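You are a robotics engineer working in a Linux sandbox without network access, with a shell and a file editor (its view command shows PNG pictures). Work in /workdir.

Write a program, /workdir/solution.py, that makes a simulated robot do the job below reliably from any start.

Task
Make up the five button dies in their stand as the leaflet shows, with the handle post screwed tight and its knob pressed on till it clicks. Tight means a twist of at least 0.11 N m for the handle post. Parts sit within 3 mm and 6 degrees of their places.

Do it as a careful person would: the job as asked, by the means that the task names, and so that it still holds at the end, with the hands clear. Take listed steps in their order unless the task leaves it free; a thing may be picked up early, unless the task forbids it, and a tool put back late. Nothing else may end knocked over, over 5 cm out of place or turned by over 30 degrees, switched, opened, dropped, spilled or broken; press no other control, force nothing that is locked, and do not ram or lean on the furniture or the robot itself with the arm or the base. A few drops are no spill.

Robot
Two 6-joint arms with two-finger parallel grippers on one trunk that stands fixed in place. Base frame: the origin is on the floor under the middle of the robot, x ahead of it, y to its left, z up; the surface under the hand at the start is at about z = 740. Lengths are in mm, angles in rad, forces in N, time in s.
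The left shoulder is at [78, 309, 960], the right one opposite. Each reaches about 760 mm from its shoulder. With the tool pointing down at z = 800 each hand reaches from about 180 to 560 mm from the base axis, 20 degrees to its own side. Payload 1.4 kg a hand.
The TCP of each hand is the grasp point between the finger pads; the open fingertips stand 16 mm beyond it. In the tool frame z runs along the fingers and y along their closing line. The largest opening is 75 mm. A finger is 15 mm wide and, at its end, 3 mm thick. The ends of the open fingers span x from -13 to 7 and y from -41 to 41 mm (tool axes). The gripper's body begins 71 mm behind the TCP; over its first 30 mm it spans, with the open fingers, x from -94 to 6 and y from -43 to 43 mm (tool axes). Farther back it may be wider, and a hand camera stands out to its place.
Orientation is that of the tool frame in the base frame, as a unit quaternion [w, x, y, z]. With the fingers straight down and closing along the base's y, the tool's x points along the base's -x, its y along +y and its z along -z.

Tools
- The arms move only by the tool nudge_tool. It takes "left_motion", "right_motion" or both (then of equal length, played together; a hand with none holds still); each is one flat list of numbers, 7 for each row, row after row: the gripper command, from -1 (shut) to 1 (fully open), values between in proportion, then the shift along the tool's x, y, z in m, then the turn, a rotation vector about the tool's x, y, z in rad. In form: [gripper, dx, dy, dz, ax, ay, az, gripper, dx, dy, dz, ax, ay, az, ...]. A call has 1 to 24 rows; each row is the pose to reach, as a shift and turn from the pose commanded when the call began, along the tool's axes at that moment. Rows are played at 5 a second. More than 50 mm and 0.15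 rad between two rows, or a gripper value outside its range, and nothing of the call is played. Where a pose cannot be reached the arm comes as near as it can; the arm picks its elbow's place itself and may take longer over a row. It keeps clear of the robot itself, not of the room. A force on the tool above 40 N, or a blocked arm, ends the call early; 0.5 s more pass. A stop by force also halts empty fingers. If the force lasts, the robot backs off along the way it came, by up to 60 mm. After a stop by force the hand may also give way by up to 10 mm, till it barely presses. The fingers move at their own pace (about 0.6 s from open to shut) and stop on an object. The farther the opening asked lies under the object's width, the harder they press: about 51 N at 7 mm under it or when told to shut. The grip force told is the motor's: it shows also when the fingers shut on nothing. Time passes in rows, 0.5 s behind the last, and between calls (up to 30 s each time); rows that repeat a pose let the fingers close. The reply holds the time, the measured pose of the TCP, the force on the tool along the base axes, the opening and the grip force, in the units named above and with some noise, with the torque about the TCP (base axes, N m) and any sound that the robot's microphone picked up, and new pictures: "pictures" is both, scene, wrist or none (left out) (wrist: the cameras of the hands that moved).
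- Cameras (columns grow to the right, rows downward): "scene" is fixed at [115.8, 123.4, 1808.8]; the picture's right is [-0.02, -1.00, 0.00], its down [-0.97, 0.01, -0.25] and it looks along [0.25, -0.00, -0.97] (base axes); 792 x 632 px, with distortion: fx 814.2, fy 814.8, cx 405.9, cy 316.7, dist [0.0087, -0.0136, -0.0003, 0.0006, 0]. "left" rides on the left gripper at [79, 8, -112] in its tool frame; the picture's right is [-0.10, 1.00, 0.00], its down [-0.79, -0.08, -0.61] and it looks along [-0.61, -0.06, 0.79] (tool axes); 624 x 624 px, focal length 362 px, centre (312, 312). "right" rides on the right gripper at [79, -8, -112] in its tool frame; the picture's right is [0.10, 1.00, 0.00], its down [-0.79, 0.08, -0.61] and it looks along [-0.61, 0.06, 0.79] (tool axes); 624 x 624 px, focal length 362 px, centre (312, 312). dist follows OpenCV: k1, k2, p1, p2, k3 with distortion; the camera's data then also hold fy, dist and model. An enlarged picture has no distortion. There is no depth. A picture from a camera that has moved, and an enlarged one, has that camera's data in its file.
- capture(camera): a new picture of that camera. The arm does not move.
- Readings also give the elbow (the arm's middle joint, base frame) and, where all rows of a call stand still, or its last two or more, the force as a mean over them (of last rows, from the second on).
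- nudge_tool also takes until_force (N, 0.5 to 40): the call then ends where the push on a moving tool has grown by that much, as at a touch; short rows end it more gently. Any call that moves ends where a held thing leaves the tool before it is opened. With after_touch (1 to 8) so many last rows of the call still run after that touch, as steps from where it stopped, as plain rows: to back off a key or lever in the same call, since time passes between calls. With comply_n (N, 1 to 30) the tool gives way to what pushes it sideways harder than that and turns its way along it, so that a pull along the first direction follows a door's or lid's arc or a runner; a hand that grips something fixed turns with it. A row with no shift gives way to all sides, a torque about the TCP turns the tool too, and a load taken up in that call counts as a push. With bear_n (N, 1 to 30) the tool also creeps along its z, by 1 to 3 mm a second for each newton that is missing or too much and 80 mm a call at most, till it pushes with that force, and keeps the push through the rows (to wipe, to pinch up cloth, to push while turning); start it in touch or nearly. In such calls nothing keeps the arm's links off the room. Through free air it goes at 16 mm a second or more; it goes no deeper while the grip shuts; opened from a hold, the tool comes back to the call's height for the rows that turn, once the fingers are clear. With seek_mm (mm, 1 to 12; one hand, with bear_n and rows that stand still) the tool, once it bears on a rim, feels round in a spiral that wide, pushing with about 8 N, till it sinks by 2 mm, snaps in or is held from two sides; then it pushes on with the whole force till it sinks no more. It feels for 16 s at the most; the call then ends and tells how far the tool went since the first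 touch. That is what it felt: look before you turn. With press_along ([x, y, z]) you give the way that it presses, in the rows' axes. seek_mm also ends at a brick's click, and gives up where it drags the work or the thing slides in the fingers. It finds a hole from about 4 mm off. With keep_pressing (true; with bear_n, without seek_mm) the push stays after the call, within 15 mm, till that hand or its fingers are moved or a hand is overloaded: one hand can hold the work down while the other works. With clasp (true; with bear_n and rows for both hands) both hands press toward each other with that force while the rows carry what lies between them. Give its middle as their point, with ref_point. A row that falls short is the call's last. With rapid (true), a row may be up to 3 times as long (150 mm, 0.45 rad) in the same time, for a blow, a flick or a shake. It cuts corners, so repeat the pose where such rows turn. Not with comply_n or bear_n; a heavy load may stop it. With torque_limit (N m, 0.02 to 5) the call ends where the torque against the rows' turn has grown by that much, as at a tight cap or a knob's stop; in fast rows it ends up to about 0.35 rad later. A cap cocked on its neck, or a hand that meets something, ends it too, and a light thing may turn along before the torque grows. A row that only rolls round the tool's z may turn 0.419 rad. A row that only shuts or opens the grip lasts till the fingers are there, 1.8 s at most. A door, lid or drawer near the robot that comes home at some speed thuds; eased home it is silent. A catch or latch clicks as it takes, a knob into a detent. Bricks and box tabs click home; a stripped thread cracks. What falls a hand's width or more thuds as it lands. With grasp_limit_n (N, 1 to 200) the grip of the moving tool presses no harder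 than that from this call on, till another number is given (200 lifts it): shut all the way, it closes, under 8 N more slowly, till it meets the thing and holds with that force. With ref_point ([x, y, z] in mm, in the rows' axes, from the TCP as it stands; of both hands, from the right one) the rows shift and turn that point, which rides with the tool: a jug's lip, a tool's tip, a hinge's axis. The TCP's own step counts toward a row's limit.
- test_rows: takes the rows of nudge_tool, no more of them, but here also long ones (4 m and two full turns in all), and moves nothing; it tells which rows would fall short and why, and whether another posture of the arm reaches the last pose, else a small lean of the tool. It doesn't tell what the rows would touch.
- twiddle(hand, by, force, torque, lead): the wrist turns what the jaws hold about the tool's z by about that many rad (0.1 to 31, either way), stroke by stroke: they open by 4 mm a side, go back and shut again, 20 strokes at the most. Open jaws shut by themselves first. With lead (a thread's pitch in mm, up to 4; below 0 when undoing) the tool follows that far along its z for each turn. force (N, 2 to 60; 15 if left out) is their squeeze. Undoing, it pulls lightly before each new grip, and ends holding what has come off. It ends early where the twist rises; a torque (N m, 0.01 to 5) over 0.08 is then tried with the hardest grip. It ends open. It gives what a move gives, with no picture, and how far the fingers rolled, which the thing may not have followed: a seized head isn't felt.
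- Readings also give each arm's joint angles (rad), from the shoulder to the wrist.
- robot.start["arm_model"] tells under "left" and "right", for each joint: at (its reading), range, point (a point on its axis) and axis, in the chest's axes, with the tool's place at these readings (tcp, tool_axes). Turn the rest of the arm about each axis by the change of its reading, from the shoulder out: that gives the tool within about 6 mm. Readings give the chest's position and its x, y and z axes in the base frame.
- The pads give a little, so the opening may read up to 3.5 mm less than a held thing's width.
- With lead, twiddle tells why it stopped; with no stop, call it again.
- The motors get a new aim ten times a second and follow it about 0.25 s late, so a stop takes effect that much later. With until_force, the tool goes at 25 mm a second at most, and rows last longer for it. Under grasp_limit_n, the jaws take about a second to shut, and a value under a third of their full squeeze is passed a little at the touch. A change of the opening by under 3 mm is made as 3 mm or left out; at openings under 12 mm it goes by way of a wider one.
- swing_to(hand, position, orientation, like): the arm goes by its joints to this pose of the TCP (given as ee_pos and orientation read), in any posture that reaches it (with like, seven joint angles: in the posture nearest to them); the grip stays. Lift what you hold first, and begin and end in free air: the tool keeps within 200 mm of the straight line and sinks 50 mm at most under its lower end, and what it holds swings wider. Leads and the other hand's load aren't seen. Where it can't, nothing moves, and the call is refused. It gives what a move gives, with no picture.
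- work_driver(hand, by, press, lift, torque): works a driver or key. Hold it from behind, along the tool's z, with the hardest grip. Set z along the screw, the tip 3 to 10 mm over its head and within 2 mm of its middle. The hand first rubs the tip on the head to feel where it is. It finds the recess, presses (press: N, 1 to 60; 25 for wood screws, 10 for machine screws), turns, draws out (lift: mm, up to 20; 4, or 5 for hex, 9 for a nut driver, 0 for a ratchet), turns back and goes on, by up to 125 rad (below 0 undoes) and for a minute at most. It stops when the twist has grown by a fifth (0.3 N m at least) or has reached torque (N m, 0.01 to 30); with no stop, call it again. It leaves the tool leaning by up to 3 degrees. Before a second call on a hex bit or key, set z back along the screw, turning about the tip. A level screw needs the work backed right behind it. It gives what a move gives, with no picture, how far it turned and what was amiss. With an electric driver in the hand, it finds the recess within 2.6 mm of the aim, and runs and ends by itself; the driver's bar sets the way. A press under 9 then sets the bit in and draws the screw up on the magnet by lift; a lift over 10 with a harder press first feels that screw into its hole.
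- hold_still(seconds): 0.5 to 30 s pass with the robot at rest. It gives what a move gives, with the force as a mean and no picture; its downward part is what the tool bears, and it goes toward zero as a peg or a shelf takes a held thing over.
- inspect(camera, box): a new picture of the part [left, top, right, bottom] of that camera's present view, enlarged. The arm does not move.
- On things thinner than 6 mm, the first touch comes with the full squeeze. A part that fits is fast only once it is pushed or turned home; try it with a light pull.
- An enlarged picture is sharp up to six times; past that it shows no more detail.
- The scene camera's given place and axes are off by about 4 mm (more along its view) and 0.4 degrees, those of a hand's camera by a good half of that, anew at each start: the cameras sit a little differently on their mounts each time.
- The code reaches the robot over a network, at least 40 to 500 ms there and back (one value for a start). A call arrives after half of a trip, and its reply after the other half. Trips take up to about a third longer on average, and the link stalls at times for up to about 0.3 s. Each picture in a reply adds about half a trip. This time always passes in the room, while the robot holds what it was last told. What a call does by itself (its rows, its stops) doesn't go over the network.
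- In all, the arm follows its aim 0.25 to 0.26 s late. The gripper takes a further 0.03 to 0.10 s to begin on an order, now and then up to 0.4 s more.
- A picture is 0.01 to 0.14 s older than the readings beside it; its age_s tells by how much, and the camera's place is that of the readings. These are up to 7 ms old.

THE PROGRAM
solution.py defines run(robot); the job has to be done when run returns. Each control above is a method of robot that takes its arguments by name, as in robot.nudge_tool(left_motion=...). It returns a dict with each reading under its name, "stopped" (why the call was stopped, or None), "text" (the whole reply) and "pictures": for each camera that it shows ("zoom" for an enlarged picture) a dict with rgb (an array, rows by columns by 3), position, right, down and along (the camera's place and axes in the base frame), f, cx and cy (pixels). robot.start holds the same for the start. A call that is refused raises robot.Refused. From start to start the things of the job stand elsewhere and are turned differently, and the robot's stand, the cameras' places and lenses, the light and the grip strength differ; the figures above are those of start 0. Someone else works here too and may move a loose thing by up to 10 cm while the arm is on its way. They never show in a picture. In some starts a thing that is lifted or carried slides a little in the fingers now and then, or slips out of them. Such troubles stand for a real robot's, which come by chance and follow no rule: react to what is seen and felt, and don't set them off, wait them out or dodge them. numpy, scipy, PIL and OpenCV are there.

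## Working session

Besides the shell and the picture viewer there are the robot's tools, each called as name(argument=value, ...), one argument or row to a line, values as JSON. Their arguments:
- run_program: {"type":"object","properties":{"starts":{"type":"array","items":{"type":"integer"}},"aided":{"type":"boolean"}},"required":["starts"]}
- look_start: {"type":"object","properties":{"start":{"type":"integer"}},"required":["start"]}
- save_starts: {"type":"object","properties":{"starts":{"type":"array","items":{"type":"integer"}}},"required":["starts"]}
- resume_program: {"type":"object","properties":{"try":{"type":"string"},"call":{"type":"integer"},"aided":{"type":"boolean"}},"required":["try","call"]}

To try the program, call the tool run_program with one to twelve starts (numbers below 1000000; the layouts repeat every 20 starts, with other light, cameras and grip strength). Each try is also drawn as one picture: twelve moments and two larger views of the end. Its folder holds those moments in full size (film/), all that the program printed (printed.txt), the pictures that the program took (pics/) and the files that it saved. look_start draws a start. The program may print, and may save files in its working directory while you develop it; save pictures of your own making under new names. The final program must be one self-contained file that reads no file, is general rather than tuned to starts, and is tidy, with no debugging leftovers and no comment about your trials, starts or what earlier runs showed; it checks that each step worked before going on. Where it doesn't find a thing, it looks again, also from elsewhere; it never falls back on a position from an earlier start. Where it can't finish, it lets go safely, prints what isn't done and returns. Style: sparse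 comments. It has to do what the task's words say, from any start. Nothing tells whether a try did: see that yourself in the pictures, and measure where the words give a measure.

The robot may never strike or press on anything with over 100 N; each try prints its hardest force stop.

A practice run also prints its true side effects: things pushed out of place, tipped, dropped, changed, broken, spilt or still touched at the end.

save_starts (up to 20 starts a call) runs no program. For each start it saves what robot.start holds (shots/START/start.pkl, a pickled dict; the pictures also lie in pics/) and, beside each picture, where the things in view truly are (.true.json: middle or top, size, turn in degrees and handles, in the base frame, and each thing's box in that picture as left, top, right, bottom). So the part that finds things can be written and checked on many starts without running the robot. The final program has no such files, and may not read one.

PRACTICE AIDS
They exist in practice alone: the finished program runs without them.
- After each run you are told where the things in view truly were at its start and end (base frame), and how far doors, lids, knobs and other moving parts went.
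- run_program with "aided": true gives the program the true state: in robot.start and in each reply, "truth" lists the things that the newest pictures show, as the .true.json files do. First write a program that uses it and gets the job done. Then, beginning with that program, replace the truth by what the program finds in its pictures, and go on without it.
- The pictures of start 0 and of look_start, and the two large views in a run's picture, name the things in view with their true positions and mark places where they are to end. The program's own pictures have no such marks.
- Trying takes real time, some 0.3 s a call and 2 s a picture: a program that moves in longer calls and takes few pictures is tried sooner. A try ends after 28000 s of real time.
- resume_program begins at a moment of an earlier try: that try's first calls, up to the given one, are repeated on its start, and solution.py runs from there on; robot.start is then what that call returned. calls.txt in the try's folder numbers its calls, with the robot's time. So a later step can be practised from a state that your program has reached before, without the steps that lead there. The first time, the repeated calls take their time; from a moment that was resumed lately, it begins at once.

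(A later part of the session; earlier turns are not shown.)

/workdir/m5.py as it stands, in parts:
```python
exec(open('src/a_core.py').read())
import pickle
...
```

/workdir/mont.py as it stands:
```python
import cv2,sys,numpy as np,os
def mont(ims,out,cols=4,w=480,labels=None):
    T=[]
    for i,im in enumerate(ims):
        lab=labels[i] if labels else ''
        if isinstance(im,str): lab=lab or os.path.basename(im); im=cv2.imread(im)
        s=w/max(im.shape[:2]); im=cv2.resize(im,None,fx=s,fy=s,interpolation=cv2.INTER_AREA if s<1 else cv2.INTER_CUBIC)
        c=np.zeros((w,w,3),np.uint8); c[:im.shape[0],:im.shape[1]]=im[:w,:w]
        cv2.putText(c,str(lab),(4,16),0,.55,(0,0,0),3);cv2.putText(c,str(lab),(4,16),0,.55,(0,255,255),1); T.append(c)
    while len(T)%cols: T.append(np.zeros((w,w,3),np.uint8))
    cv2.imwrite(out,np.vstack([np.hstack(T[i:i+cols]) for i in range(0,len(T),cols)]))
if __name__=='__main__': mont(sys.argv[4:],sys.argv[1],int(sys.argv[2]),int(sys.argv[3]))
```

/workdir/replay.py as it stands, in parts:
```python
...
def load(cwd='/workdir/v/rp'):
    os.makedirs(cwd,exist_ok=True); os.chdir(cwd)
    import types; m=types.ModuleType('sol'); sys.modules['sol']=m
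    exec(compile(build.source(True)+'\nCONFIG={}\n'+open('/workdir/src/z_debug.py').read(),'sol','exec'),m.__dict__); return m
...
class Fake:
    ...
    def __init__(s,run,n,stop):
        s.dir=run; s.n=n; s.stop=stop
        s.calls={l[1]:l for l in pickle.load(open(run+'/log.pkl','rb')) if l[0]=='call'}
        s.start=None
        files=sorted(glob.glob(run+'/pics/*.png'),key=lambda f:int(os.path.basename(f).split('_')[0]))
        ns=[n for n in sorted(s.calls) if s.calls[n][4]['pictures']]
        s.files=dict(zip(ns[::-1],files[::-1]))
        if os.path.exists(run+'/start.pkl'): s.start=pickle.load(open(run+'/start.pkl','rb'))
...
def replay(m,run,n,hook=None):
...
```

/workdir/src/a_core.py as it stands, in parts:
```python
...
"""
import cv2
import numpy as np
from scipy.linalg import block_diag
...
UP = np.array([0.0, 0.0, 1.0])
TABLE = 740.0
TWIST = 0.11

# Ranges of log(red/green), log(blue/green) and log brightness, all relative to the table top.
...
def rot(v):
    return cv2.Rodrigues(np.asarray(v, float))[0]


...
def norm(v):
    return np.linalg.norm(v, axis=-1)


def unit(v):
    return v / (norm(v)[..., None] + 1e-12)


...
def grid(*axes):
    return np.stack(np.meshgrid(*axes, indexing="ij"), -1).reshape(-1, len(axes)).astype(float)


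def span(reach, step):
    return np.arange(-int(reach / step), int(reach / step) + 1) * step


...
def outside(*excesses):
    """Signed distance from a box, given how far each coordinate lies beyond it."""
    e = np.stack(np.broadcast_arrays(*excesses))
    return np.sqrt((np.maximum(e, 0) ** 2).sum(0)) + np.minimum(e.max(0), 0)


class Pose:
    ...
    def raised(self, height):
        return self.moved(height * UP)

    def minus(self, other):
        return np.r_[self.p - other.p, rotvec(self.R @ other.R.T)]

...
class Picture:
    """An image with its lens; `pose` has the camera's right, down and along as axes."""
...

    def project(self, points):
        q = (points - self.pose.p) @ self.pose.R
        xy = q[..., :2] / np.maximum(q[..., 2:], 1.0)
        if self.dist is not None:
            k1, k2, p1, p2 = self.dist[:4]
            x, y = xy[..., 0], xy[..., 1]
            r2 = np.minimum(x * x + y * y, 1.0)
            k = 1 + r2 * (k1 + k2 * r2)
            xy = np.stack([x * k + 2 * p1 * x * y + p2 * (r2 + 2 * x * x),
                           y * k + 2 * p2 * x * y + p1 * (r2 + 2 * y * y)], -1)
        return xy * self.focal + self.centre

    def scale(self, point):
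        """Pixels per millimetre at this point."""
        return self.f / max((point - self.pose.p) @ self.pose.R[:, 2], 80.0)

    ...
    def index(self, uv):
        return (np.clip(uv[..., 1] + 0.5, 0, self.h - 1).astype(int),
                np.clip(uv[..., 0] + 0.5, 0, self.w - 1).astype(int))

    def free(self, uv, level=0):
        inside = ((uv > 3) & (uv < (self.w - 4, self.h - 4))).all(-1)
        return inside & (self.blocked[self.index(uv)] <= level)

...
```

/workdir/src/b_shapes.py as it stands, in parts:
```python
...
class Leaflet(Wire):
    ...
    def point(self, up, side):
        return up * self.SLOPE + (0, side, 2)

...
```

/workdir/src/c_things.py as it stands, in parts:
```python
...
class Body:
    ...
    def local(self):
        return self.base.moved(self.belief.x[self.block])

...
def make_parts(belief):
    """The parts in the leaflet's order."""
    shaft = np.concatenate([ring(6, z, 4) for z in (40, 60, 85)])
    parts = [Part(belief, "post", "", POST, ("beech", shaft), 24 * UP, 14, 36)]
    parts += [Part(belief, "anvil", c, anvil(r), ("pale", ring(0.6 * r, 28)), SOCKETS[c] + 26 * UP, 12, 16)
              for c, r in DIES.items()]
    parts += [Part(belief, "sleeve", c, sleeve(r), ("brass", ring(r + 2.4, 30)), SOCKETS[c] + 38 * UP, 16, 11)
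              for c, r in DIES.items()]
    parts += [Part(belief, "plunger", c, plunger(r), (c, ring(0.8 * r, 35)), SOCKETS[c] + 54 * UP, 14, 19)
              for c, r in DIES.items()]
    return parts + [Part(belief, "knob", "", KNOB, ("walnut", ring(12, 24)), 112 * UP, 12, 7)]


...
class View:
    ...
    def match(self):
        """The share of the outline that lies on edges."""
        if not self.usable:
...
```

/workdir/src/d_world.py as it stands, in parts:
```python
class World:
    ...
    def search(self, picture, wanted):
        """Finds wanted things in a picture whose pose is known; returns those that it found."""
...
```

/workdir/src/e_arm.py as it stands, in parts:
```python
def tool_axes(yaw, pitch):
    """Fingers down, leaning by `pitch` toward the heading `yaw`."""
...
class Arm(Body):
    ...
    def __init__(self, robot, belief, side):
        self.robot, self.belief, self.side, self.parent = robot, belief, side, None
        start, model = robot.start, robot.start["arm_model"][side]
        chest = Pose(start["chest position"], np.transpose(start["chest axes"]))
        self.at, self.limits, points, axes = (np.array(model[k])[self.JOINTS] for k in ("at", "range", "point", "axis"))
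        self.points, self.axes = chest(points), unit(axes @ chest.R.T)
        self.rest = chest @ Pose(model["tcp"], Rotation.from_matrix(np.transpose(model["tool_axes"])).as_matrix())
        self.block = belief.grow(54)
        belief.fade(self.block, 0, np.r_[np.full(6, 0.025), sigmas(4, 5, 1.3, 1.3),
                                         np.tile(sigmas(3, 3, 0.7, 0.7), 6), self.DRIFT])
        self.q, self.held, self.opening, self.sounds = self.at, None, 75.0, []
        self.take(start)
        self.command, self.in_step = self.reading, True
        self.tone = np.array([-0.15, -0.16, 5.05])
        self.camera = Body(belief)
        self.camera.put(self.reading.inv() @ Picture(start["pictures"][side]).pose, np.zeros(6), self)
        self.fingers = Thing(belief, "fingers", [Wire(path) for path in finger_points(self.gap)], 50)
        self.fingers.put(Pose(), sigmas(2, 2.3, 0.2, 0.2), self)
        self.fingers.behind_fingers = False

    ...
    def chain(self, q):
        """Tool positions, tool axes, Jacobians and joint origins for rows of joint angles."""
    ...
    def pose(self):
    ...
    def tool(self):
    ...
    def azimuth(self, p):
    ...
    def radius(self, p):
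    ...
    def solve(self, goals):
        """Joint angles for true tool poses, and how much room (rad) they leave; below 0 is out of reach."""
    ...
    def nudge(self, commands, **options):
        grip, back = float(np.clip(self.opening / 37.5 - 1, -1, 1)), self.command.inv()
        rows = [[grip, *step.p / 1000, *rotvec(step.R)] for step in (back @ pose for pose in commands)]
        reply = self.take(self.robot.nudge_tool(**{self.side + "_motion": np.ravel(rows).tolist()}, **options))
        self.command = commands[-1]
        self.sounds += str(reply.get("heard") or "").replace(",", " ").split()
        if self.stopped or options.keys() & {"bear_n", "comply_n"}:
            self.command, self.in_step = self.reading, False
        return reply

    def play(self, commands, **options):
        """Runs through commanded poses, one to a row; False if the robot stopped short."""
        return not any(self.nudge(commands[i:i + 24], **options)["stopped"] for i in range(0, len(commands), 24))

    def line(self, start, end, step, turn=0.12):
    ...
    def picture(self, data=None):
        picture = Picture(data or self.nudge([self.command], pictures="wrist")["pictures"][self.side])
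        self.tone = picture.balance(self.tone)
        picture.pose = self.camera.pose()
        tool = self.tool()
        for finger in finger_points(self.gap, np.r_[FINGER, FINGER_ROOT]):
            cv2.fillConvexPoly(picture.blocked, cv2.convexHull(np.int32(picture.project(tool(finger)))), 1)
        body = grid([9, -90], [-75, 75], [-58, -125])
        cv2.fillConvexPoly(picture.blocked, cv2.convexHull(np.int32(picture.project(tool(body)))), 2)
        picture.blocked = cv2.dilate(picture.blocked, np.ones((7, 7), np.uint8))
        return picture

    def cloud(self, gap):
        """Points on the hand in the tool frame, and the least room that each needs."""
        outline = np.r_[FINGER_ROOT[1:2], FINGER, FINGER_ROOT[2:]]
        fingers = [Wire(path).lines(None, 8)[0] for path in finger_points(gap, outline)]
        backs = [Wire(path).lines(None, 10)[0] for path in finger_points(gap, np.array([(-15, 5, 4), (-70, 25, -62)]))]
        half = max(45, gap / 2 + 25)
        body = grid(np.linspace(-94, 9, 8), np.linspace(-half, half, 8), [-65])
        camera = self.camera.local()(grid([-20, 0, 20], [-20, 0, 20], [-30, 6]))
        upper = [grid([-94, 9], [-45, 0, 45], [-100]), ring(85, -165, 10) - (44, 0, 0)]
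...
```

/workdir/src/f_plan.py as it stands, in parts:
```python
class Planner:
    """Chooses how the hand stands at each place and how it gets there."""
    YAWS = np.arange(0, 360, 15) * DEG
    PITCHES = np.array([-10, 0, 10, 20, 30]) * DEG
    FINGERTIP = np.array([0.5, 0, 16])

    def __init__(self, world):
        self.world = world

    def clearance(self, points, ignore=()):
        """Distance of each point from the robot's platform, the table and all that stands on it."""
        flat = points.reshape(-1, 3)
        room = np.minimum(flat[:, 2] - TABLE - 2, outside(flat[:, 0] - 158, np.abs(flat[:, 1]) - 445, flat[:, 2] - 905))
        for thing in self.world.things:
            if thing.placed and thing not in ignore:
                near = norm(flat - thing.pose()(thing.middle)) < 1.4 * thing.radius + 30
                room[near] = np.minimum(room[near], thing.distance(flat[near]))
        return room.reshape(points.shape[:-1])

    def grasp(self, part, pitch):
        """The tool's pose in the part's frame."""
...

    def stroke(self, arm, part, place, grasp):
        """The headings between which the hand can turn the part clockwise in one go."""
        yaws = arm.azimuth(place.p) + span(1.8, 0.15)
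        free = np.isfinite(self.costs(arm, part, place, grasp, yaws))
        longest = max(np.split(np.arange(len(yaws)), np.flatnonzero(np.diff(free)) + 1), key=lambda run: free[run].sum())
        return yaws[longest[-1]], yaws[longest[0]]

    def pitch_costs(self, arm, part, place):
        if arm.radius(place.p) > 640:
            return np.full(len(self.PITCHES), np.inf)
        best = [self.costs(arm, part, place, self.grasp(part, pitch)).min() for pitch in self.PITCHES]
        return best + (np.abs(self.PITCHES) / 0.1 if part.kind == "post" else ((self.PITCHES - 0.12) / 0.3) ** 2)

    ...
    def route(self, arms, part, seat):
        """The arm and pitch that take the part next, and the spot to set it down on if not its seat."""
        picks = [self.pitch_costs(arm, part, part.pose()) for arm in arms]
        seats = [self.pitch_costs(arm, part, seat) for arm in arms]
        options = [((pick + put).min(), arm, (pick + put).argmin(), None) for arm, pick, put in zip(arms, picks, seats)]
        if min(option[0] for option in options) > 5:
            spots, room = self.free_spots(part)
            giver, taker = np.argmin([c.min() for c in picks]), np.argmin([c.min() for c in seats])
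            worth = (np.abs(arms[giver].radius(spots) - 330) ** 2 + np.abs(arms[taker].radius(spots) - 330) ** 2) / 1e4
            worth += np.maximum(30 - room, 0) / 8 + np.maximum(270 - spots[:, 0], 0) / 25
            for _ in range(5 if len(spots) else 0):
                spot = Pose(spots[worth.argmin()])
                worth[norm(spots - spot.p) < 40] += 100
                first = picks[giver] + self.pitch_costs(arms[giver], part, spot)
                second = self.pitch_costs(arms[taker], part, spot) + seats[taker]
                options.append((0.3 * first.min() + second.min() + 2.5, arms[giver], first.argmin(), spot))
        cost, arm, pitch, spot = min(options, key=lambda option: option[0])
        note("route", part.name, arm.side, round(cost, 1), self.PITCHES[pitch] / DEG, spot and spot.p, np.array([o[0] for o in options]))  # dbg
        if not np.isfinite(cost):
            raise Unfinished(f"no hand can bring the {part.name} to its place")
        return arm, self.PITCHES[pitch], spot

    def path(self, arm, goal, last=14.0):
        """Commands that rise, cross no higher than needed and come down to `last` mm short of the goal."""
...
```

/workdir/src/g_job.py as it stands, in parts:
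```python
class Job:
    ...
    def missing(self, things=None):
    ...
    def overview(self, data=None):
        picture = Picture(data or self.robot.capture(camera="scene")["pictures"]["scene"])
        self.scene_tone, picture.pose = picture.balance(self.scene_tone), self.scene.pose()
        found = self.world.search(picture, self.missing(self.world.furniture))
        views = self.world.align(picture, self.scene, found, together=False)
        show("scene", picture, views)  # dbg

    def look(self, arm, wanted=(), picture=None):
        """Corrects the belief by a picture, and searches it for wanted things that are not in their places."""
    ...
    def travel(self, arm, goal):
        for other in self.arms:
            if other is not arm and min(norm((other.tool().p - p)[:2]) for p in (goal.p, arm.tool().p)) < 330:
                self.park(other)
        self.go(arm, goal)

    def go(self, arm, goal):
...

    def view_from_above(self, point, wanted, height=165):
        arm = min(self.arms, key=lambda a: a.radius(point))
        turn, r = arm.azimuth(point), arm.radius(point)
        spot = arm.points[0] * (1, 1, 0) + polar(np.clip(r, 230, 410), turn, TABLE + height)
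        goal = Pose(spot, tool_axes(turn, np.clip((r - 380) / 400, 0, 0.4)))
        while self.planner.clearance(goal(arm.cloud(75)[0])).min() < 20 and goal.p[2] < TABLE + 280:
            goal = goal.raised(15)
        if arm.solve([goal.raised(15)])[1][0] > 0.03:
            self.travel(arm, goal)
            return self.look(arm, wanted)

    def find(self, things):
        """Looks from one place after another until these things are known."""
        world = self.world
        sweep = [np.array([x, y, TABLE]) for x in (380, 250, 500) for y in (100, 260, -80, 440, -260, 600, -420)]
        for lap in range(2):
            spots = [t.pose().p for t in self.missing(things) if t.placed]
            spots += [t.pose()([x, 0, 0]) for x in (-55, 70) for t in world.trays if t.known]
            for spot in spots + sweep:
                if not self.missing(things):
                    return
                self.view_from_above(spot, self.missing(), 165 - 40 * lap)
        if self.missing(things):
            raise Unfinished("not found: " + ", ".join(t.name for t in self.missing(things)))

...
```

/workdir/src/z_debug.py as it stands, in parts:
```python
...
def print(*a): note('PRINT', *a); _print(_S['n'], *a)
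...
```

View /workdir/v/m.jpg

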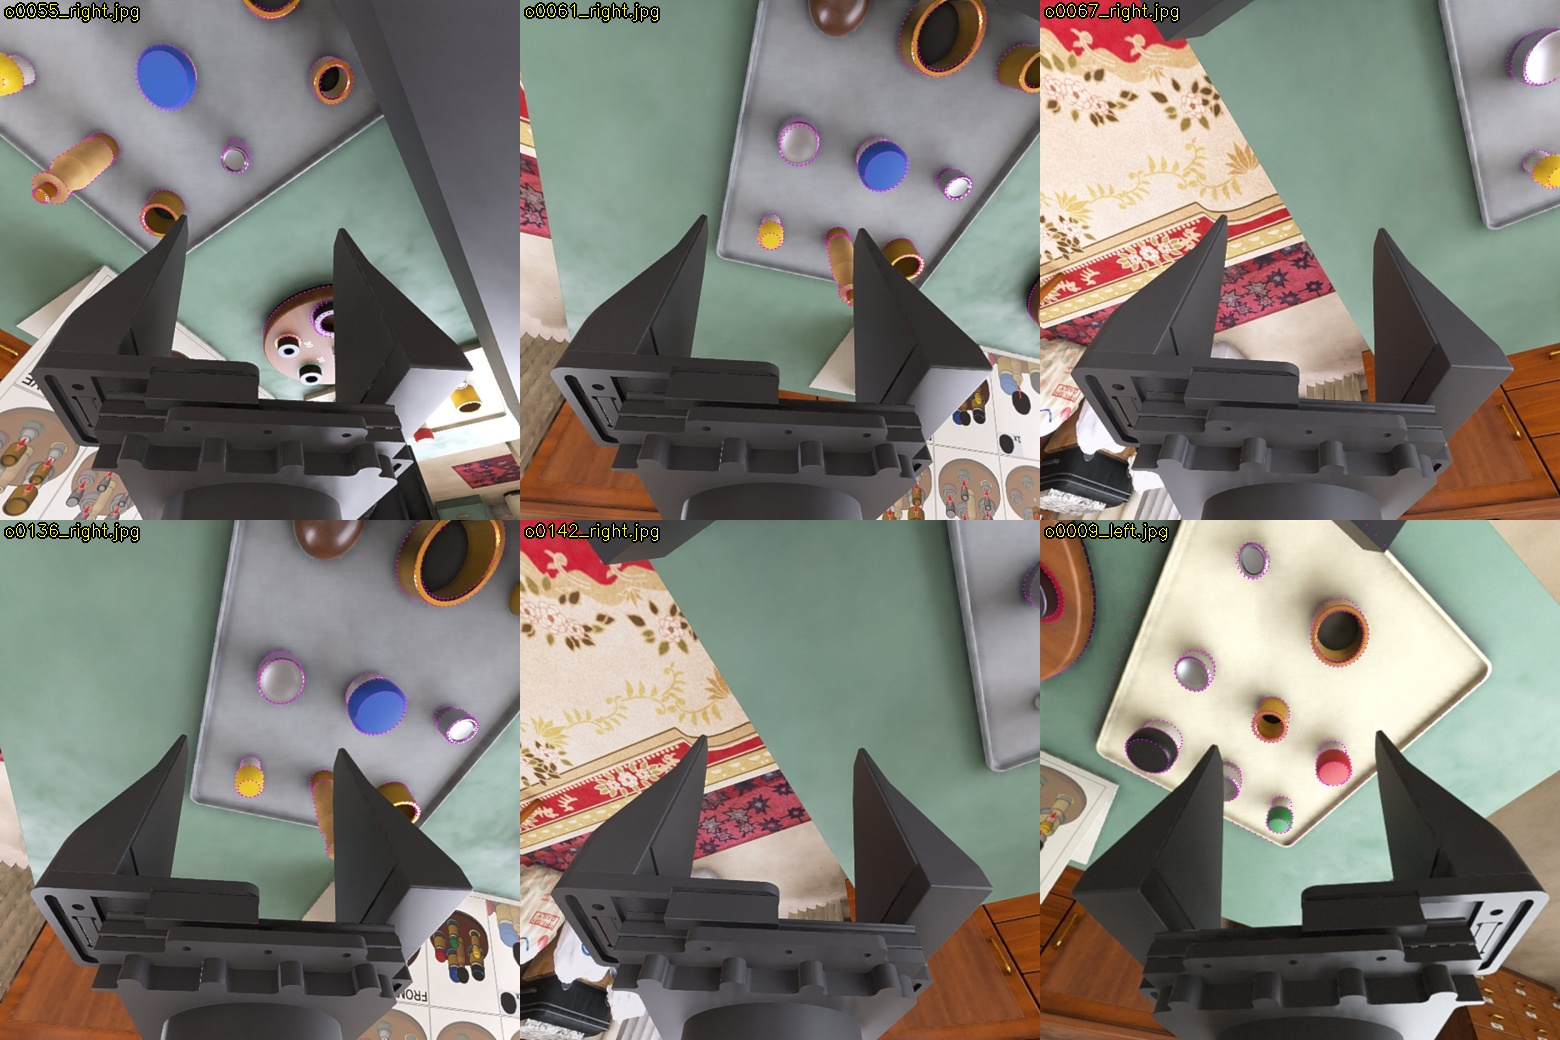

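```bash
cd /workdir && cat t1.py t3.py; cat > /tmp/q.py <<'E'
import sys; sys.path.insert(0,'/workdir')
import replay,pickle,numpy as np
m=replay.load()
xs=np.arange(120,200,1.); zs=np.arange(760,960,5.)
T=np.zeros((len(xs),len(zs)))
for k in range(20):
    s=pickle.load(open(f'/workdir/shots/{k}/start.pkl','rb')); p=m.Picture(s['pictures']['scene'])
    S=np.zeros_like(T); ys=np.arange(-250,250,8.)
    for i,x in enumerate(xs):
        for j,z in enumerate(zs):
            P=np.c_[0*ys+x,ys,0*ys+z]; uv=p.project(P); t=m.unit(uv[-1]-uv[0]); n=np.array([t[1],-t[0]])
            a=p.rgb[p.index(uv+2*n)].mean(1); b=p.rgb[p.index(uv-2*n)].mean(1)
            S[i,j]=np.mean(np.abs(np.log((a+10)/(b+10)))*p.free(uv))
    T+=S
    print(k,np.round(p.pose.p),[xs[S[:,j].argmax()] for j in (0,10,20,30)],s['chest position'])
i,j=np.unravel_index(T.argmax(),T.shape); print(xs[i],zs[j]); print(T.max(0).round(1))
E
python3 /tmp/q.py
```

```text
import build,pickle,time,sys
exec(build.source(upto='d'))
from mont import mont
np.set_printoptions(suppress=True,linewidth=200,precision=1)
O=pickle.load(open('m3.pkl','rb')); ims=[]
def draw(pic,views):
    im=pic.rgb[:,:,::-1].astype(np.uint8).copy()
    for v in views:
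        for u in v.uv: cv2.circle(im,tuple(np.rint(u*16).astype(int)),20,(255,0,255),-1,cv2.LINE_AA,4)
    return im
for i in range(20):
    st=pickle.load(open(f'shots/{i}/start.pkl','rb')); w=World(); pic=Picture(st['pictures']['scene']); pic.balance((-.15,-.16,5.05))
    cam=Body(w.belief); cam.put(pic.pose,sigmas(3,6,.3,.3)); t=time.time()
    sc=[sorted([round(v.score,2) for v in w.candidates(pic,t_,[])])[::-1][:3] for t_ in w.furniture[:3]]
    t=time.time(); f=w.search(pic,w.furniture); t1=time.time(); V=w.align(pic,cam,f,False)
    d=w.stand.pose().minus(Pose(*O[i]['stand']))
    print(i,np.array(sum(sc,[]))*100,[len(s) for s in sc],[(v.thing.name,round(float(v.match),2)) for v in V],d[:2],round(d[5]/DEG,1),round(t1-t,1),round(time.time()-t1,1)); ims.append(draw(pic,V))
mont(ims,'v/a.png',5,400)
import pickle,time,os,sys
exec(open('/workdir/solution.py').read())
os.makedirs('/tmp/t3',exist_ok=True); O=pickle.load(open('m3.pkl','rb')); os.chdir('/tmp/t3')
def note(*a): _print(*a)
class R:
    Refused=KeyError
for i in eval(sys.argv[1]):
    r=R(); r.start=pickle.load(open(f'/workdir/shots/{i}/start.pkl','rb')); job=Job(r); w=job.world; job.overview(r.start['pictures']['scene'])
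    T={k:Pose(*v) for k,v in O[i].items()}; d=T['p1'].p-T['s0'].p; F=Pose(T['p1'].p,rot([0,0,np.arctan2(d[1],d[0])])); T['post']=Pose(F([92,0,0])); T['knob']=Pose(F([-92,-74,0])); T.setdefault('p4',Pose(F([92,-74,0])))
    d=T['a0'].p-T['s1'].p
    w.trays[0].put(Pose(F.p-4*UP,F.R),np.zeros(6)); w.trays[1].put(Pose(T['s3'].p-4*UP,rot([0,0,np.arctan2(d[1],d[0])])),np.zeros(6)); w.stand.put(T['stand'],np.zeros(6))
    for p in w.parts: p.put(T[_short(p)],np.zeros(6))
    for p in w.parts:
        t=time.time()
        try:
            for k in range(3):
                arm,pitch,spot=job.planner.route(job.arms,p,job.seat(p))
                if not spot: break
                p.put(spot,np.zeros(6))
        except Unfinished as e: _print('XXXXXXXX',e)
        p.put(Pose(p.seat),np.zeros(6),w.stand)
    _print('time',time.time()-t)
0 [ 116.  123. 1809.] [np.float64(160.0), np.float64(158.0), np.float64(156.0), np.float64(154.0)] [0.2, -0.0, 959.9]
1 [ -36.    6. 1813.] [np.float64(165.0), np.float64(157.0), np.float64(195.0), np.float64(183.0)] [-0.1, 0.0, 960.0]
2 [ -44.  483. 2106.] [np.float64(179.0), np.float64(169.0), np.float64(161.0), np.float64(151.0)] [0.0, 0.0, 960.1]
3 [  48.  -85. 1773.] [np.float64(179.0), np.float64(173.0), np.float64(166.0), np.float64(160.0)] [0.1, -0.0, 959.9]
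4 [ 129.  100. 1813.] [np.float64(164.0), np.float64(163.0), np.float64(161.0), np.float64(159.0)] [-0.1, 0.1, 960.0]
5 [  48.  408. 1783.] [np.float64(171.0), np.float64(165.0), np.float64(159.0), np.float64(153.0)] [-0.0, 0.1, 960.0]
6 [  57.   68. 1780.] [np.float64(181.0), np.float64(175.0), np.float64(169.0), np.float64(163.0)] [0.3, -0.0, 959.9]
7 [ 153.  110. 1805.] [np.float64(169.0), np.float64(168.0), np.float64(168.0), np.float64(167.0)] [-0.1, -0.1, 960.0]
8 [-227.  974. 2281.] [np.float64(199.0), np.float64(185.0), np.float64(171.0), np.float64(157.0)] [0.0, -0.0, 960.1]
9 [  37.   35. 1800.] [np.float64(178.0), np.float64(172.0), np.float64(165.0), np.float64(158.0)] [-0.0, -0.0, 960.0]
10 [ 120.  115. 1814.] [np.float64(177.0), np.float64(174.0), np.float64(172.0), np.float64(169.0)] [-0.0, 0.0, 960.0]
11 [  67.   26. 1765.] [np.float64(176.0), np.float64(170.0), np.float64(165.0), np.float64(160.0)] [0.0, -0.2, 960.0]
12 [  74.   17. 1766.] [np.float64(175.0), np.float64(170.0), np.float64(165.0), np.float64(160.0)] [-0.1, 0.0, 960.0]
13 [ 208.  -46. 1832.] [np.float64(164.0), np.float64(167.0), np.float64(169.0), np.float64(171.0)] [-0.1, -0.1, 960.0]
14 [ 244.  301. 1759.] [np.float64(156.0), np.float64(160.0), np.float64(165.0), np.float64(168.0)] [0.0, -0.1, 960.3]
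15 [ -38.  412. 1787.] [np.float64(175.0), np.float64(166.0), np.float64(155.0), np.float64(144.0)] [-0.0, 0.2, 959.9]
16 [ 226.   79. 1780.] [np.float64(160.0), np.float64(163.0), np.float64(166.0), np.float64(169.0)] [0.3, 0.0, 960.1]
17 [  48.    6. 1813.] [np.float64(180.0), np.float64(173.0), np.float64(167.0), np.float64(161.0)] [0.1, -0.1, 960.0]
18 [  94.   -2. 1786.] [np.float64(165.0), np.float64(161.0), np.float64(158.0), np.float64(154.0)] [-0.1, 0.1, 960.0]
19 [  97.  174. 1806.] [np.float64(167.0), np.float64(164.0), np.float64(160.0), np.float64(158.0)] [0.0, -0.1, 960.0]
166.0 860.0
[5.2 5.2 5.2 5.2 5.  5.1 5.  5.  5.  4.9 5.  4.9 5.  5.3 5.6 5.8 5.9 5.8 5.9 5.9 6.1 5.9 5.8 5.6 5.4 5.  4.9 5.  5.  5.  4.8 4.7 4.7 4.8 4.8 4.7 4.7 4.6 4.6 4.6]
```

```bash
cd /workdir && python3 - <<'E'
def sub(p,*pairs):
    s=open(p).read()
    for a,b in zip(pairs[::2],pairs[1::2]):
        assert s.count(a)==1,(p,a,s.count(a)); s=s.replace(a,b)
    open(p,'w').write(s)
open('ed.py','w').write('''def sub(p,*pairs):
    p='/workdir/src/'+p; s=open(p).read()
    for a,b in zip(pairs[::2],pairs[1::2]):
        assert s.count(a)==1,(p,a,s.count(a)); s=s.replace(a,b)
    open(p,'w').write(s)
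def method(p,name,text):
    """replace the method or function `name` (first match) by text"""
    import re
    p='/workdir/src/'+p; s=open(p).read()
    m=re.search(r'^( *)def %s\\(.*?(?=^\\n+(?:\\1| {0,3})(?:def |class |@)|\\Z)'%name,s,re.S|re.M)
    assert m,name
    open(p,'w').write(s[:m.start()]+text.strip('\\n')+'\\n'+s[m.end():] if text else s[:m.start()-1]+s[m.end():])
''')
from ed import *
sub('a_core.py','import cv2\n','import re\n\nimport cv2\n',
'TWIST = 0.11\n','PLATFORM = np.array([166.0, 0, 862])  # a point on the front edge of the robot\'s own platform\nTWIST = 0.11\n',
'''    def project(self, points):''','''    def block_platform(self):
        if self.pose.p[2] > PLATFORM[2] + 20:
            a, b, c = np.cross(PLATFORM + (4, 0, 0) - self.pose.p, (0, 1, 0)) @ self.pose.R
            u, v = np.arange(self.w) - self.centre[0], np.arange(self.h) - self.centre[1]
            self.blocked[a * u + b * v[:, None] + c * self.f < 0] = 2

    def project(self, points):''')
sub('c_things.py','SOCKETS[c] + 26 * UP, 12, 16)','SOCKETS[c] + 26 * UP, 12, 18)','24 * UP, 14, 36)','24 * UP, 14, 32)')
sub('e_arm.py','''        self.command = commands[-1]
''','''        short = re.search(r"out of reach.*?row (\\d+)", reply["text"])
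        self.command = commands[int(short[1]) - 1 if short else -1]
''','''            self.command, self.in_step = self.reading, False
''','''            self.command, self.in_step = self.reading, False
        elif short and int(short[1]) < len(commands) and norm(self.command.minus(commands[-1])) > 0:
            self.stopped = "out of reach"
''','''        return not any(self.nudge(commands[i:i + 24], **options)["stopped"] for i in range(0, len(commands), 24))
''','''        for i in range(0, len(commands), 24):
            self.nudge(commands[i:i + 24], **options)
            if self.stopped:
                return False
        return True
''','''        picture.blocked = cv2.dilate(picture.blocked, np.ones((7, 7), np.uint8))
        return picture
''','''        picture.blocked = cv2.dilate(picture.blocked, np.ones((7, 7), np.uint8))
        picture.block_platform()
        return picture

    def block(self, picture):
        """Marks what this arm hides in the fixed camera's picture."""
        joints = np.r_[np.concatenate(self.chain(self.q[None])[3]), self.reading([(-40, 0, -90), (20, 0, -90)])]
        for a, b in zip(joints, joints[1:]):
            ends = [tuple(int(x) for x in picture.project(point)) for point in (a, b)]
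            cv2.line(picture.blocked, *ends, 2, int(100 * picture.scale(b)))
''')
sub('f_plan.py','''        room = np.minimum(flat[:, 2] - TABLE - 2, outside(flat[:, 0] - 158, np.abs(flat[:, 1]) - 445, flat[:, 2] - 905))
''','''        room = np.minimum(flat[:, 2] - TABLE - 2, outside(flat[:, 0] - PLATFORM[0], flat[:, 2] - PLATFORM[2] - 25))
''','np.array([-10, 0, 10, 20, 30])','np.array([-20, -10, 0, 10, 20, 30])')
method('f_plan.py','costs','''
    def costs(self, arm, part, place, grasp, yaws=YAWS, rise=60):
        """How good each heading is for holding the part at this place; infinite where it won't do."""
        tools = [place @ Pose(R=rot(yaw * UP)) @ grasp for yaw in yaws]
        q, room = arm.solve(tools + [tool.raised(rise) for tool in tools])
        room = room.reshape(2, -1).min(0)
        costs = np.where(room > 0.04, 0.25 / np.maximum(room, 0.04) + 0.4 * q[:len(yaws), 5] ** 2, np.inf)
        cloud, need = arm.cloud(min(part.width + 12, 75))
        for i in np.flatnonzero(np.isfinite(costs)):
            eye = tools[i](arm.camera.local().p)
            rim = place(part.depth * UP) + unit((eye - place.p) * (1, 1, 0)) * (part.shape.radius + 6)
            points = np.r_[tools[i](cloud), rim + np.outer(np.linspace(0.05, 0.8, 12), eye - rim)]
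            free = self.clearance(points, [part])
            spare, hidden = free[:len(cloud)] - need, free[len(cloud):].min() < 0
            costs[i] += 6 * np.exp(-spare[cloud[:, 2] < 8].min() / 4) + 3 * max(0.5 - spare.min(), 0) + hidden
            if spare.min() < -2:
                costs[i] = np.inf
        return costs
''')
method('f_plan.py','stroke','''
    def stroke(self, arm, part, place, grasp):
        """The headings between which the hand can turn the part clockwise in one go."""
        yaws = arm.azimuth(place.p) + span(1.8, 0.15)
        free = self.costs(arm, part, place, grasp, yaws, 8) < 6
        longest = max(np.split(np.arange(len(yaws)), np.flatnonzero(np.diff(free)) + 1), key=lambda run: free[run].sum())
        return yaws[longest[-1] if free.any() else 0], yaws[longest[0]]
''')
method('f_plan.py','pitch_costs','''
    def pitch_costs(self, arm, part, place, turning=False):
        if arm.radius(place.p) > 640:
            return np.full(len(self.PITCHES), np.inf)
        grasps = [self.grasp(part, pitch) for pitch in self.PITCHES]
        best = np.array([self.costs(arm, part, place, grasp).min() for grasp in grasps])
        if turning:
            turns = np.array([np.subtract(*self.stroke(arm, part, place, grasp)) for grasp in grasps])
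            return best + np.abs(self.PITCHES) / 0.1 + np.where(turns > 0.5, 12 / np.maximum(turns, 0.5) - 3.3, np.inf)
        return best + ((self.PITCHES - 0.12) / 0.3) ** 2

    def viewpoint(self, arm, point, distance, turn):
        """A pose from which the hand's camera sees the point, or None."""
        options = grid(span(1.6, 0.4), span(0.6, 0.15), [0, 30, 60])
        options = options[np.argsort(np.abs(options - (turn, 0, 0)) @ (1, 2, 0.01))]
        goals = [Pose(point, tool_axes(arm.azimuth(point) + yaw, pitch)) @ Pose(-(distance + more) * UP)
                 for yaw, pitch, more in options]
        cloud = arm.cloud(75)[0]
        for goal, room in zip(goals, arm.solve([goal.raised(15) for goal in goals])[1]):
            sight = np.linspace(goal(arm.camera.local().p), point - (min(point[0] - 175, 50), 0, 0), 12)
            if room > 0.12 and self.clearance(goal(cloud)).min() > 20 and outside(*(sight - PLATFORM).T[::2]).min() > 0:
                return goal
''')
sub('f_plan.py','seats = [self.pitch_costs(arm, part, seat) for arm in arms]','seats = [self.pitch_costs(arm, part, seat, part.kind == "post") for arm in arms]')
sub('g_job.py','''        found = self.world.search(picture, self.missing(self.world.furniture))
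''','''        picture.block_platform()
        for arm in self.arms:
            arm.block(picture)
        found = self.world.search(picture, self.missing(self.world.furniture))
''','''            if other is not arm and min(norm((other.tool().p - p)[:2]) for p in (goal.p, arm.tool().p)) < 330:
''','''            if other is not arm:
''','> 9:','> 14:')
method('g_job.py','view_from_above','''
    def view(self, point, wanted, distance=165, turn=0.0):
        arm = min(self.arms, key=lambda a: a.radius(point))
        goal = self.planner.viewpoint(arm, point, distance, turn)
        if goal:
            arm.opening = 75
            self.travel(arm, goal)
            self.look(arm, wanted)
''')
s=open('src/g_job.py').read().replace('self.view_from_above(','self.view('); open('src/g_job.py','w').write(s)
E
cat > t4.py <<'E'
"""scene detection on all shots"""
import replay,pickle,sys,numpy as np,cv2
m=replay.load(); from mont import mont
O=pickle.load(open('/workdir/m3.pkl','rb')); ims=[]
class R: Refused=KeyError
for i in range(20):
    r=R(); r.start=pickle.load(open(f'/workdir/shots/{i}/start.pkl','rb')); job=m.Job(r); w=job.world
    def show(tag,pic,views,*a):
        im=pic.rgb[:,:,::-1].copy(); im[pic.blocked>0]*=(1,.6,.6); im=im.astype(np.uint8)
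        for v in views:
            for u in v.uv: cv2.circle(im,tuple(np.rint(u*16).astype(int)),30,(255,0,255),-1,cv2.LINE_AA,4)
        ims.append(im); print(i,[(v.thing.name,round(v.match(),2),round(float(v.share),1)) for v in views],w.stand.pose().p.round(),(w.stand.pose().p-O[i]['stand'][0]).round())
    m.show=show; job.overview(r.start['pictures']['scene'])
mont(ims,'/workdir/v/m.jpg',5,400)
E
python3 t4.py
```

```text
Traceback (most recent call last):
  File "/workdir/t4.py", line 13, in <module>
    m.show=show; job.overview(r.start['pictures']['scene'])
                 ~~~~~~~~~~~~^^^^^^^^^^^^^^^^^^^^^^^^^^^^^^
  File "sol", line 1114, in overview
TypeError: 'numpy.ndarray' object is not callable
```

View /workdir/v/m.jpg

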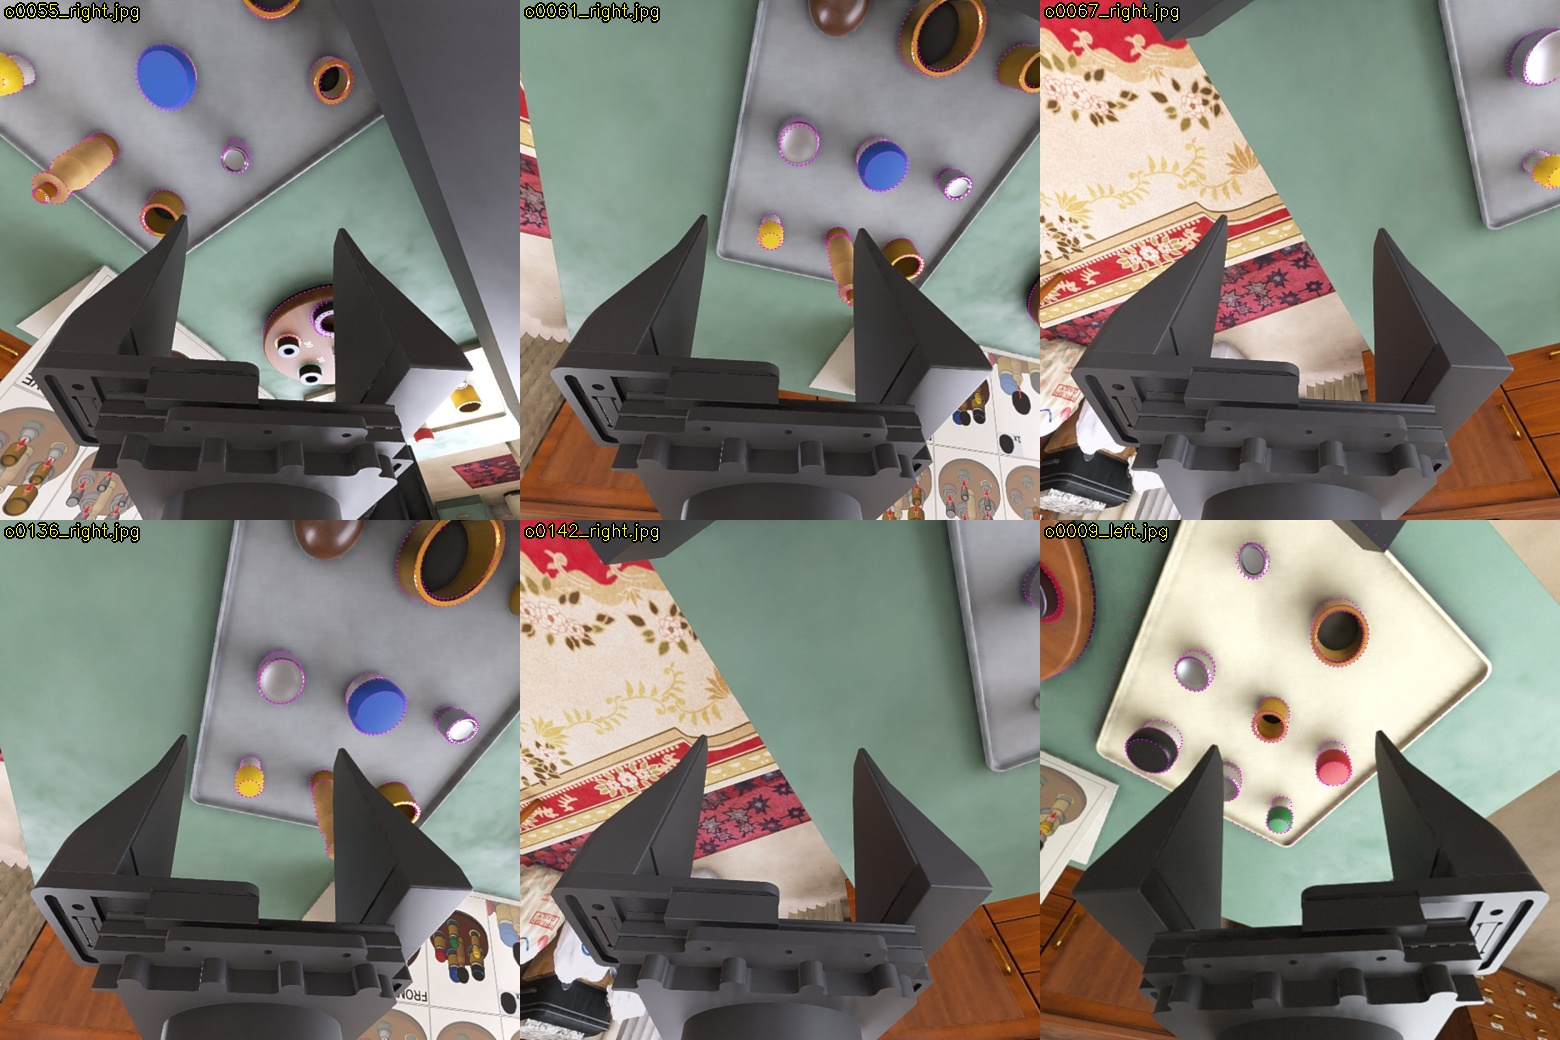

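```bash
cd /workdir && sed -i 's/def block(self, picture)/def mask(self, picture)/' src/e_arm.py && sed -i 's/arm.block(picture)/arm.mask(picture)/' src/g_job.py && sed -i 's/block_platform/mask_platform/' src/*.py && python3 t4.py
```

```text
0 [('stand', 0.81, 1.0), ('leaflet', 0.57, 0.7), ('tray', 0.8, 0.8), ('tray', 0.92, 0.6)] [369. 144. 740.] [-6.  2.  0.]
1 [('stand', 0.79, 1.0), ('leaflet', 0.31, 1.0), ('tray', 0.87, 0.5), ('tray', 0.71, 0.7)] [372.  32. 740.] [7. 2. 0.]
2 [('leaflet', 0.57, 0.9), ('tray', 0.88, 0.6)] [0. 0. 0.] [-341. -228. -740.]
3 [('stand', 0.82, 1.0), ('leaflet', 0.39, 0.7), ('tray', 0.79, 0.6), ('tray', 0.83, 0.5)] [281. 158. 740.] [ 3. -1.  0.]
4 [('stand', 0.82, 1.0), ('leaflet', 0.56, 0.8), ('tray', 0.92, 0.7), ('tray', 0.84, 0.7)] [370. 109. 740.] [-3.  5.  0.]
5 [('stand', 0.78, 0.9), ('leaflet', 0.38, 1.0), ('tray', 0.95, 0.5), ('tray', 0.85, 0.7)] [339. 167. 740.] [ 0. -4.  0.]
6 [('stand', 0.85, 1.0), ('leaflet', 0.57, 0.7), ('tray', 0.81, 0.7), ('tray', 0.85, 0.8)] [433. 116. 740.] [ 8. -0.  0.]
7 [('stand', 0.84, 1.0), ('leaflet', 0.35, 1.0), ('tray', 0.74, 1.0), ('tray', 0.89, 0.7)] [443.  66. 740.] [4. 5. 0.]
8 [('leaflet', 0.47, 0.9), ('tray', 0.88, 0.8), ('tray', 0.7, 1.0)] [0. 0. 0.] [-348. -165. -740.]
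9 [('stand', 0.83, 1.0), ('leaflet', 0.51, 0.8), ('tray', 0.86, 0.5), ('tray', 0.81, 0.5)] [321. 190. 740.] [ 0. -4.  0.]
10 [('stand', 0.81, 1.0), ('leaflet', 0.45, 0.7), ('tray', 0.84, 0.8), ('tray', 0.89, 0.7)] [438. 112. 740.] [9. 0. 0.]
11 [('stand', 0.8, 1.0), ('leaflet', 0.57, 0.7), ('tray', 0.9, 0.8), ('tray', 0.79, 0.8)] [402. 187. 740.] [2. 9. 0.]
12 [('stand', 0.8, 1.0), ('leaflet', 0.38, 0.9), ('tray', 0.83, 1.0), ('tray', 0.84, 0.7)] [465.  70. 740.] [3. 3. 0.]
13 [('stand', 0.83, 1.0), ('leaflet', 0.46, 0.8), ('tray', 0.91, 0.9), ('tray', 0.83, 0.7)] [422.  77. 740.] [3. 5. 0.]
14 [('stand', 0.83, 1.0), ('leaflet', 0.36, 0.9), ('tray', 0.87, 0.8), ('tray', 0.78, 1.0)] [471.  69. 740.] [ -3. -10.   0.]
15 [('leaflet', 0.44, 0.9), ('tray', 0.87, 0.7), ('tray', 0.86, 0.4)] [0. 0. 0.] [-283. -197. -740.]
16 [('stand', 0.82, 1.0), ('leaflet', 0.46, 0.9), ('tray', 0.83, 1.0), ('tray', 0.77, 1.0)] [454.  44. 740.] [1. 8. 0.]
17 [('stand', 0.82, 1.0), ('leaflet', 0.81, 0.7)] [354.  37. 740.] [ 0. -6. -0.]
18 [('stand', 0.81, 1.0), ('leaflet', 0.49, 0.8), ('tray', 0.82, 0.8), ('tray', 0.85, 0.9)] [289. 198. 740.] [-7.  5.  0.]
19 [('leaflet', 0.5, 0.8), ('tray', 0.92, 0.7), ('tray', 0.77, 0.8)] [0. 0. 0.] [-293. -144. -740.]
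```

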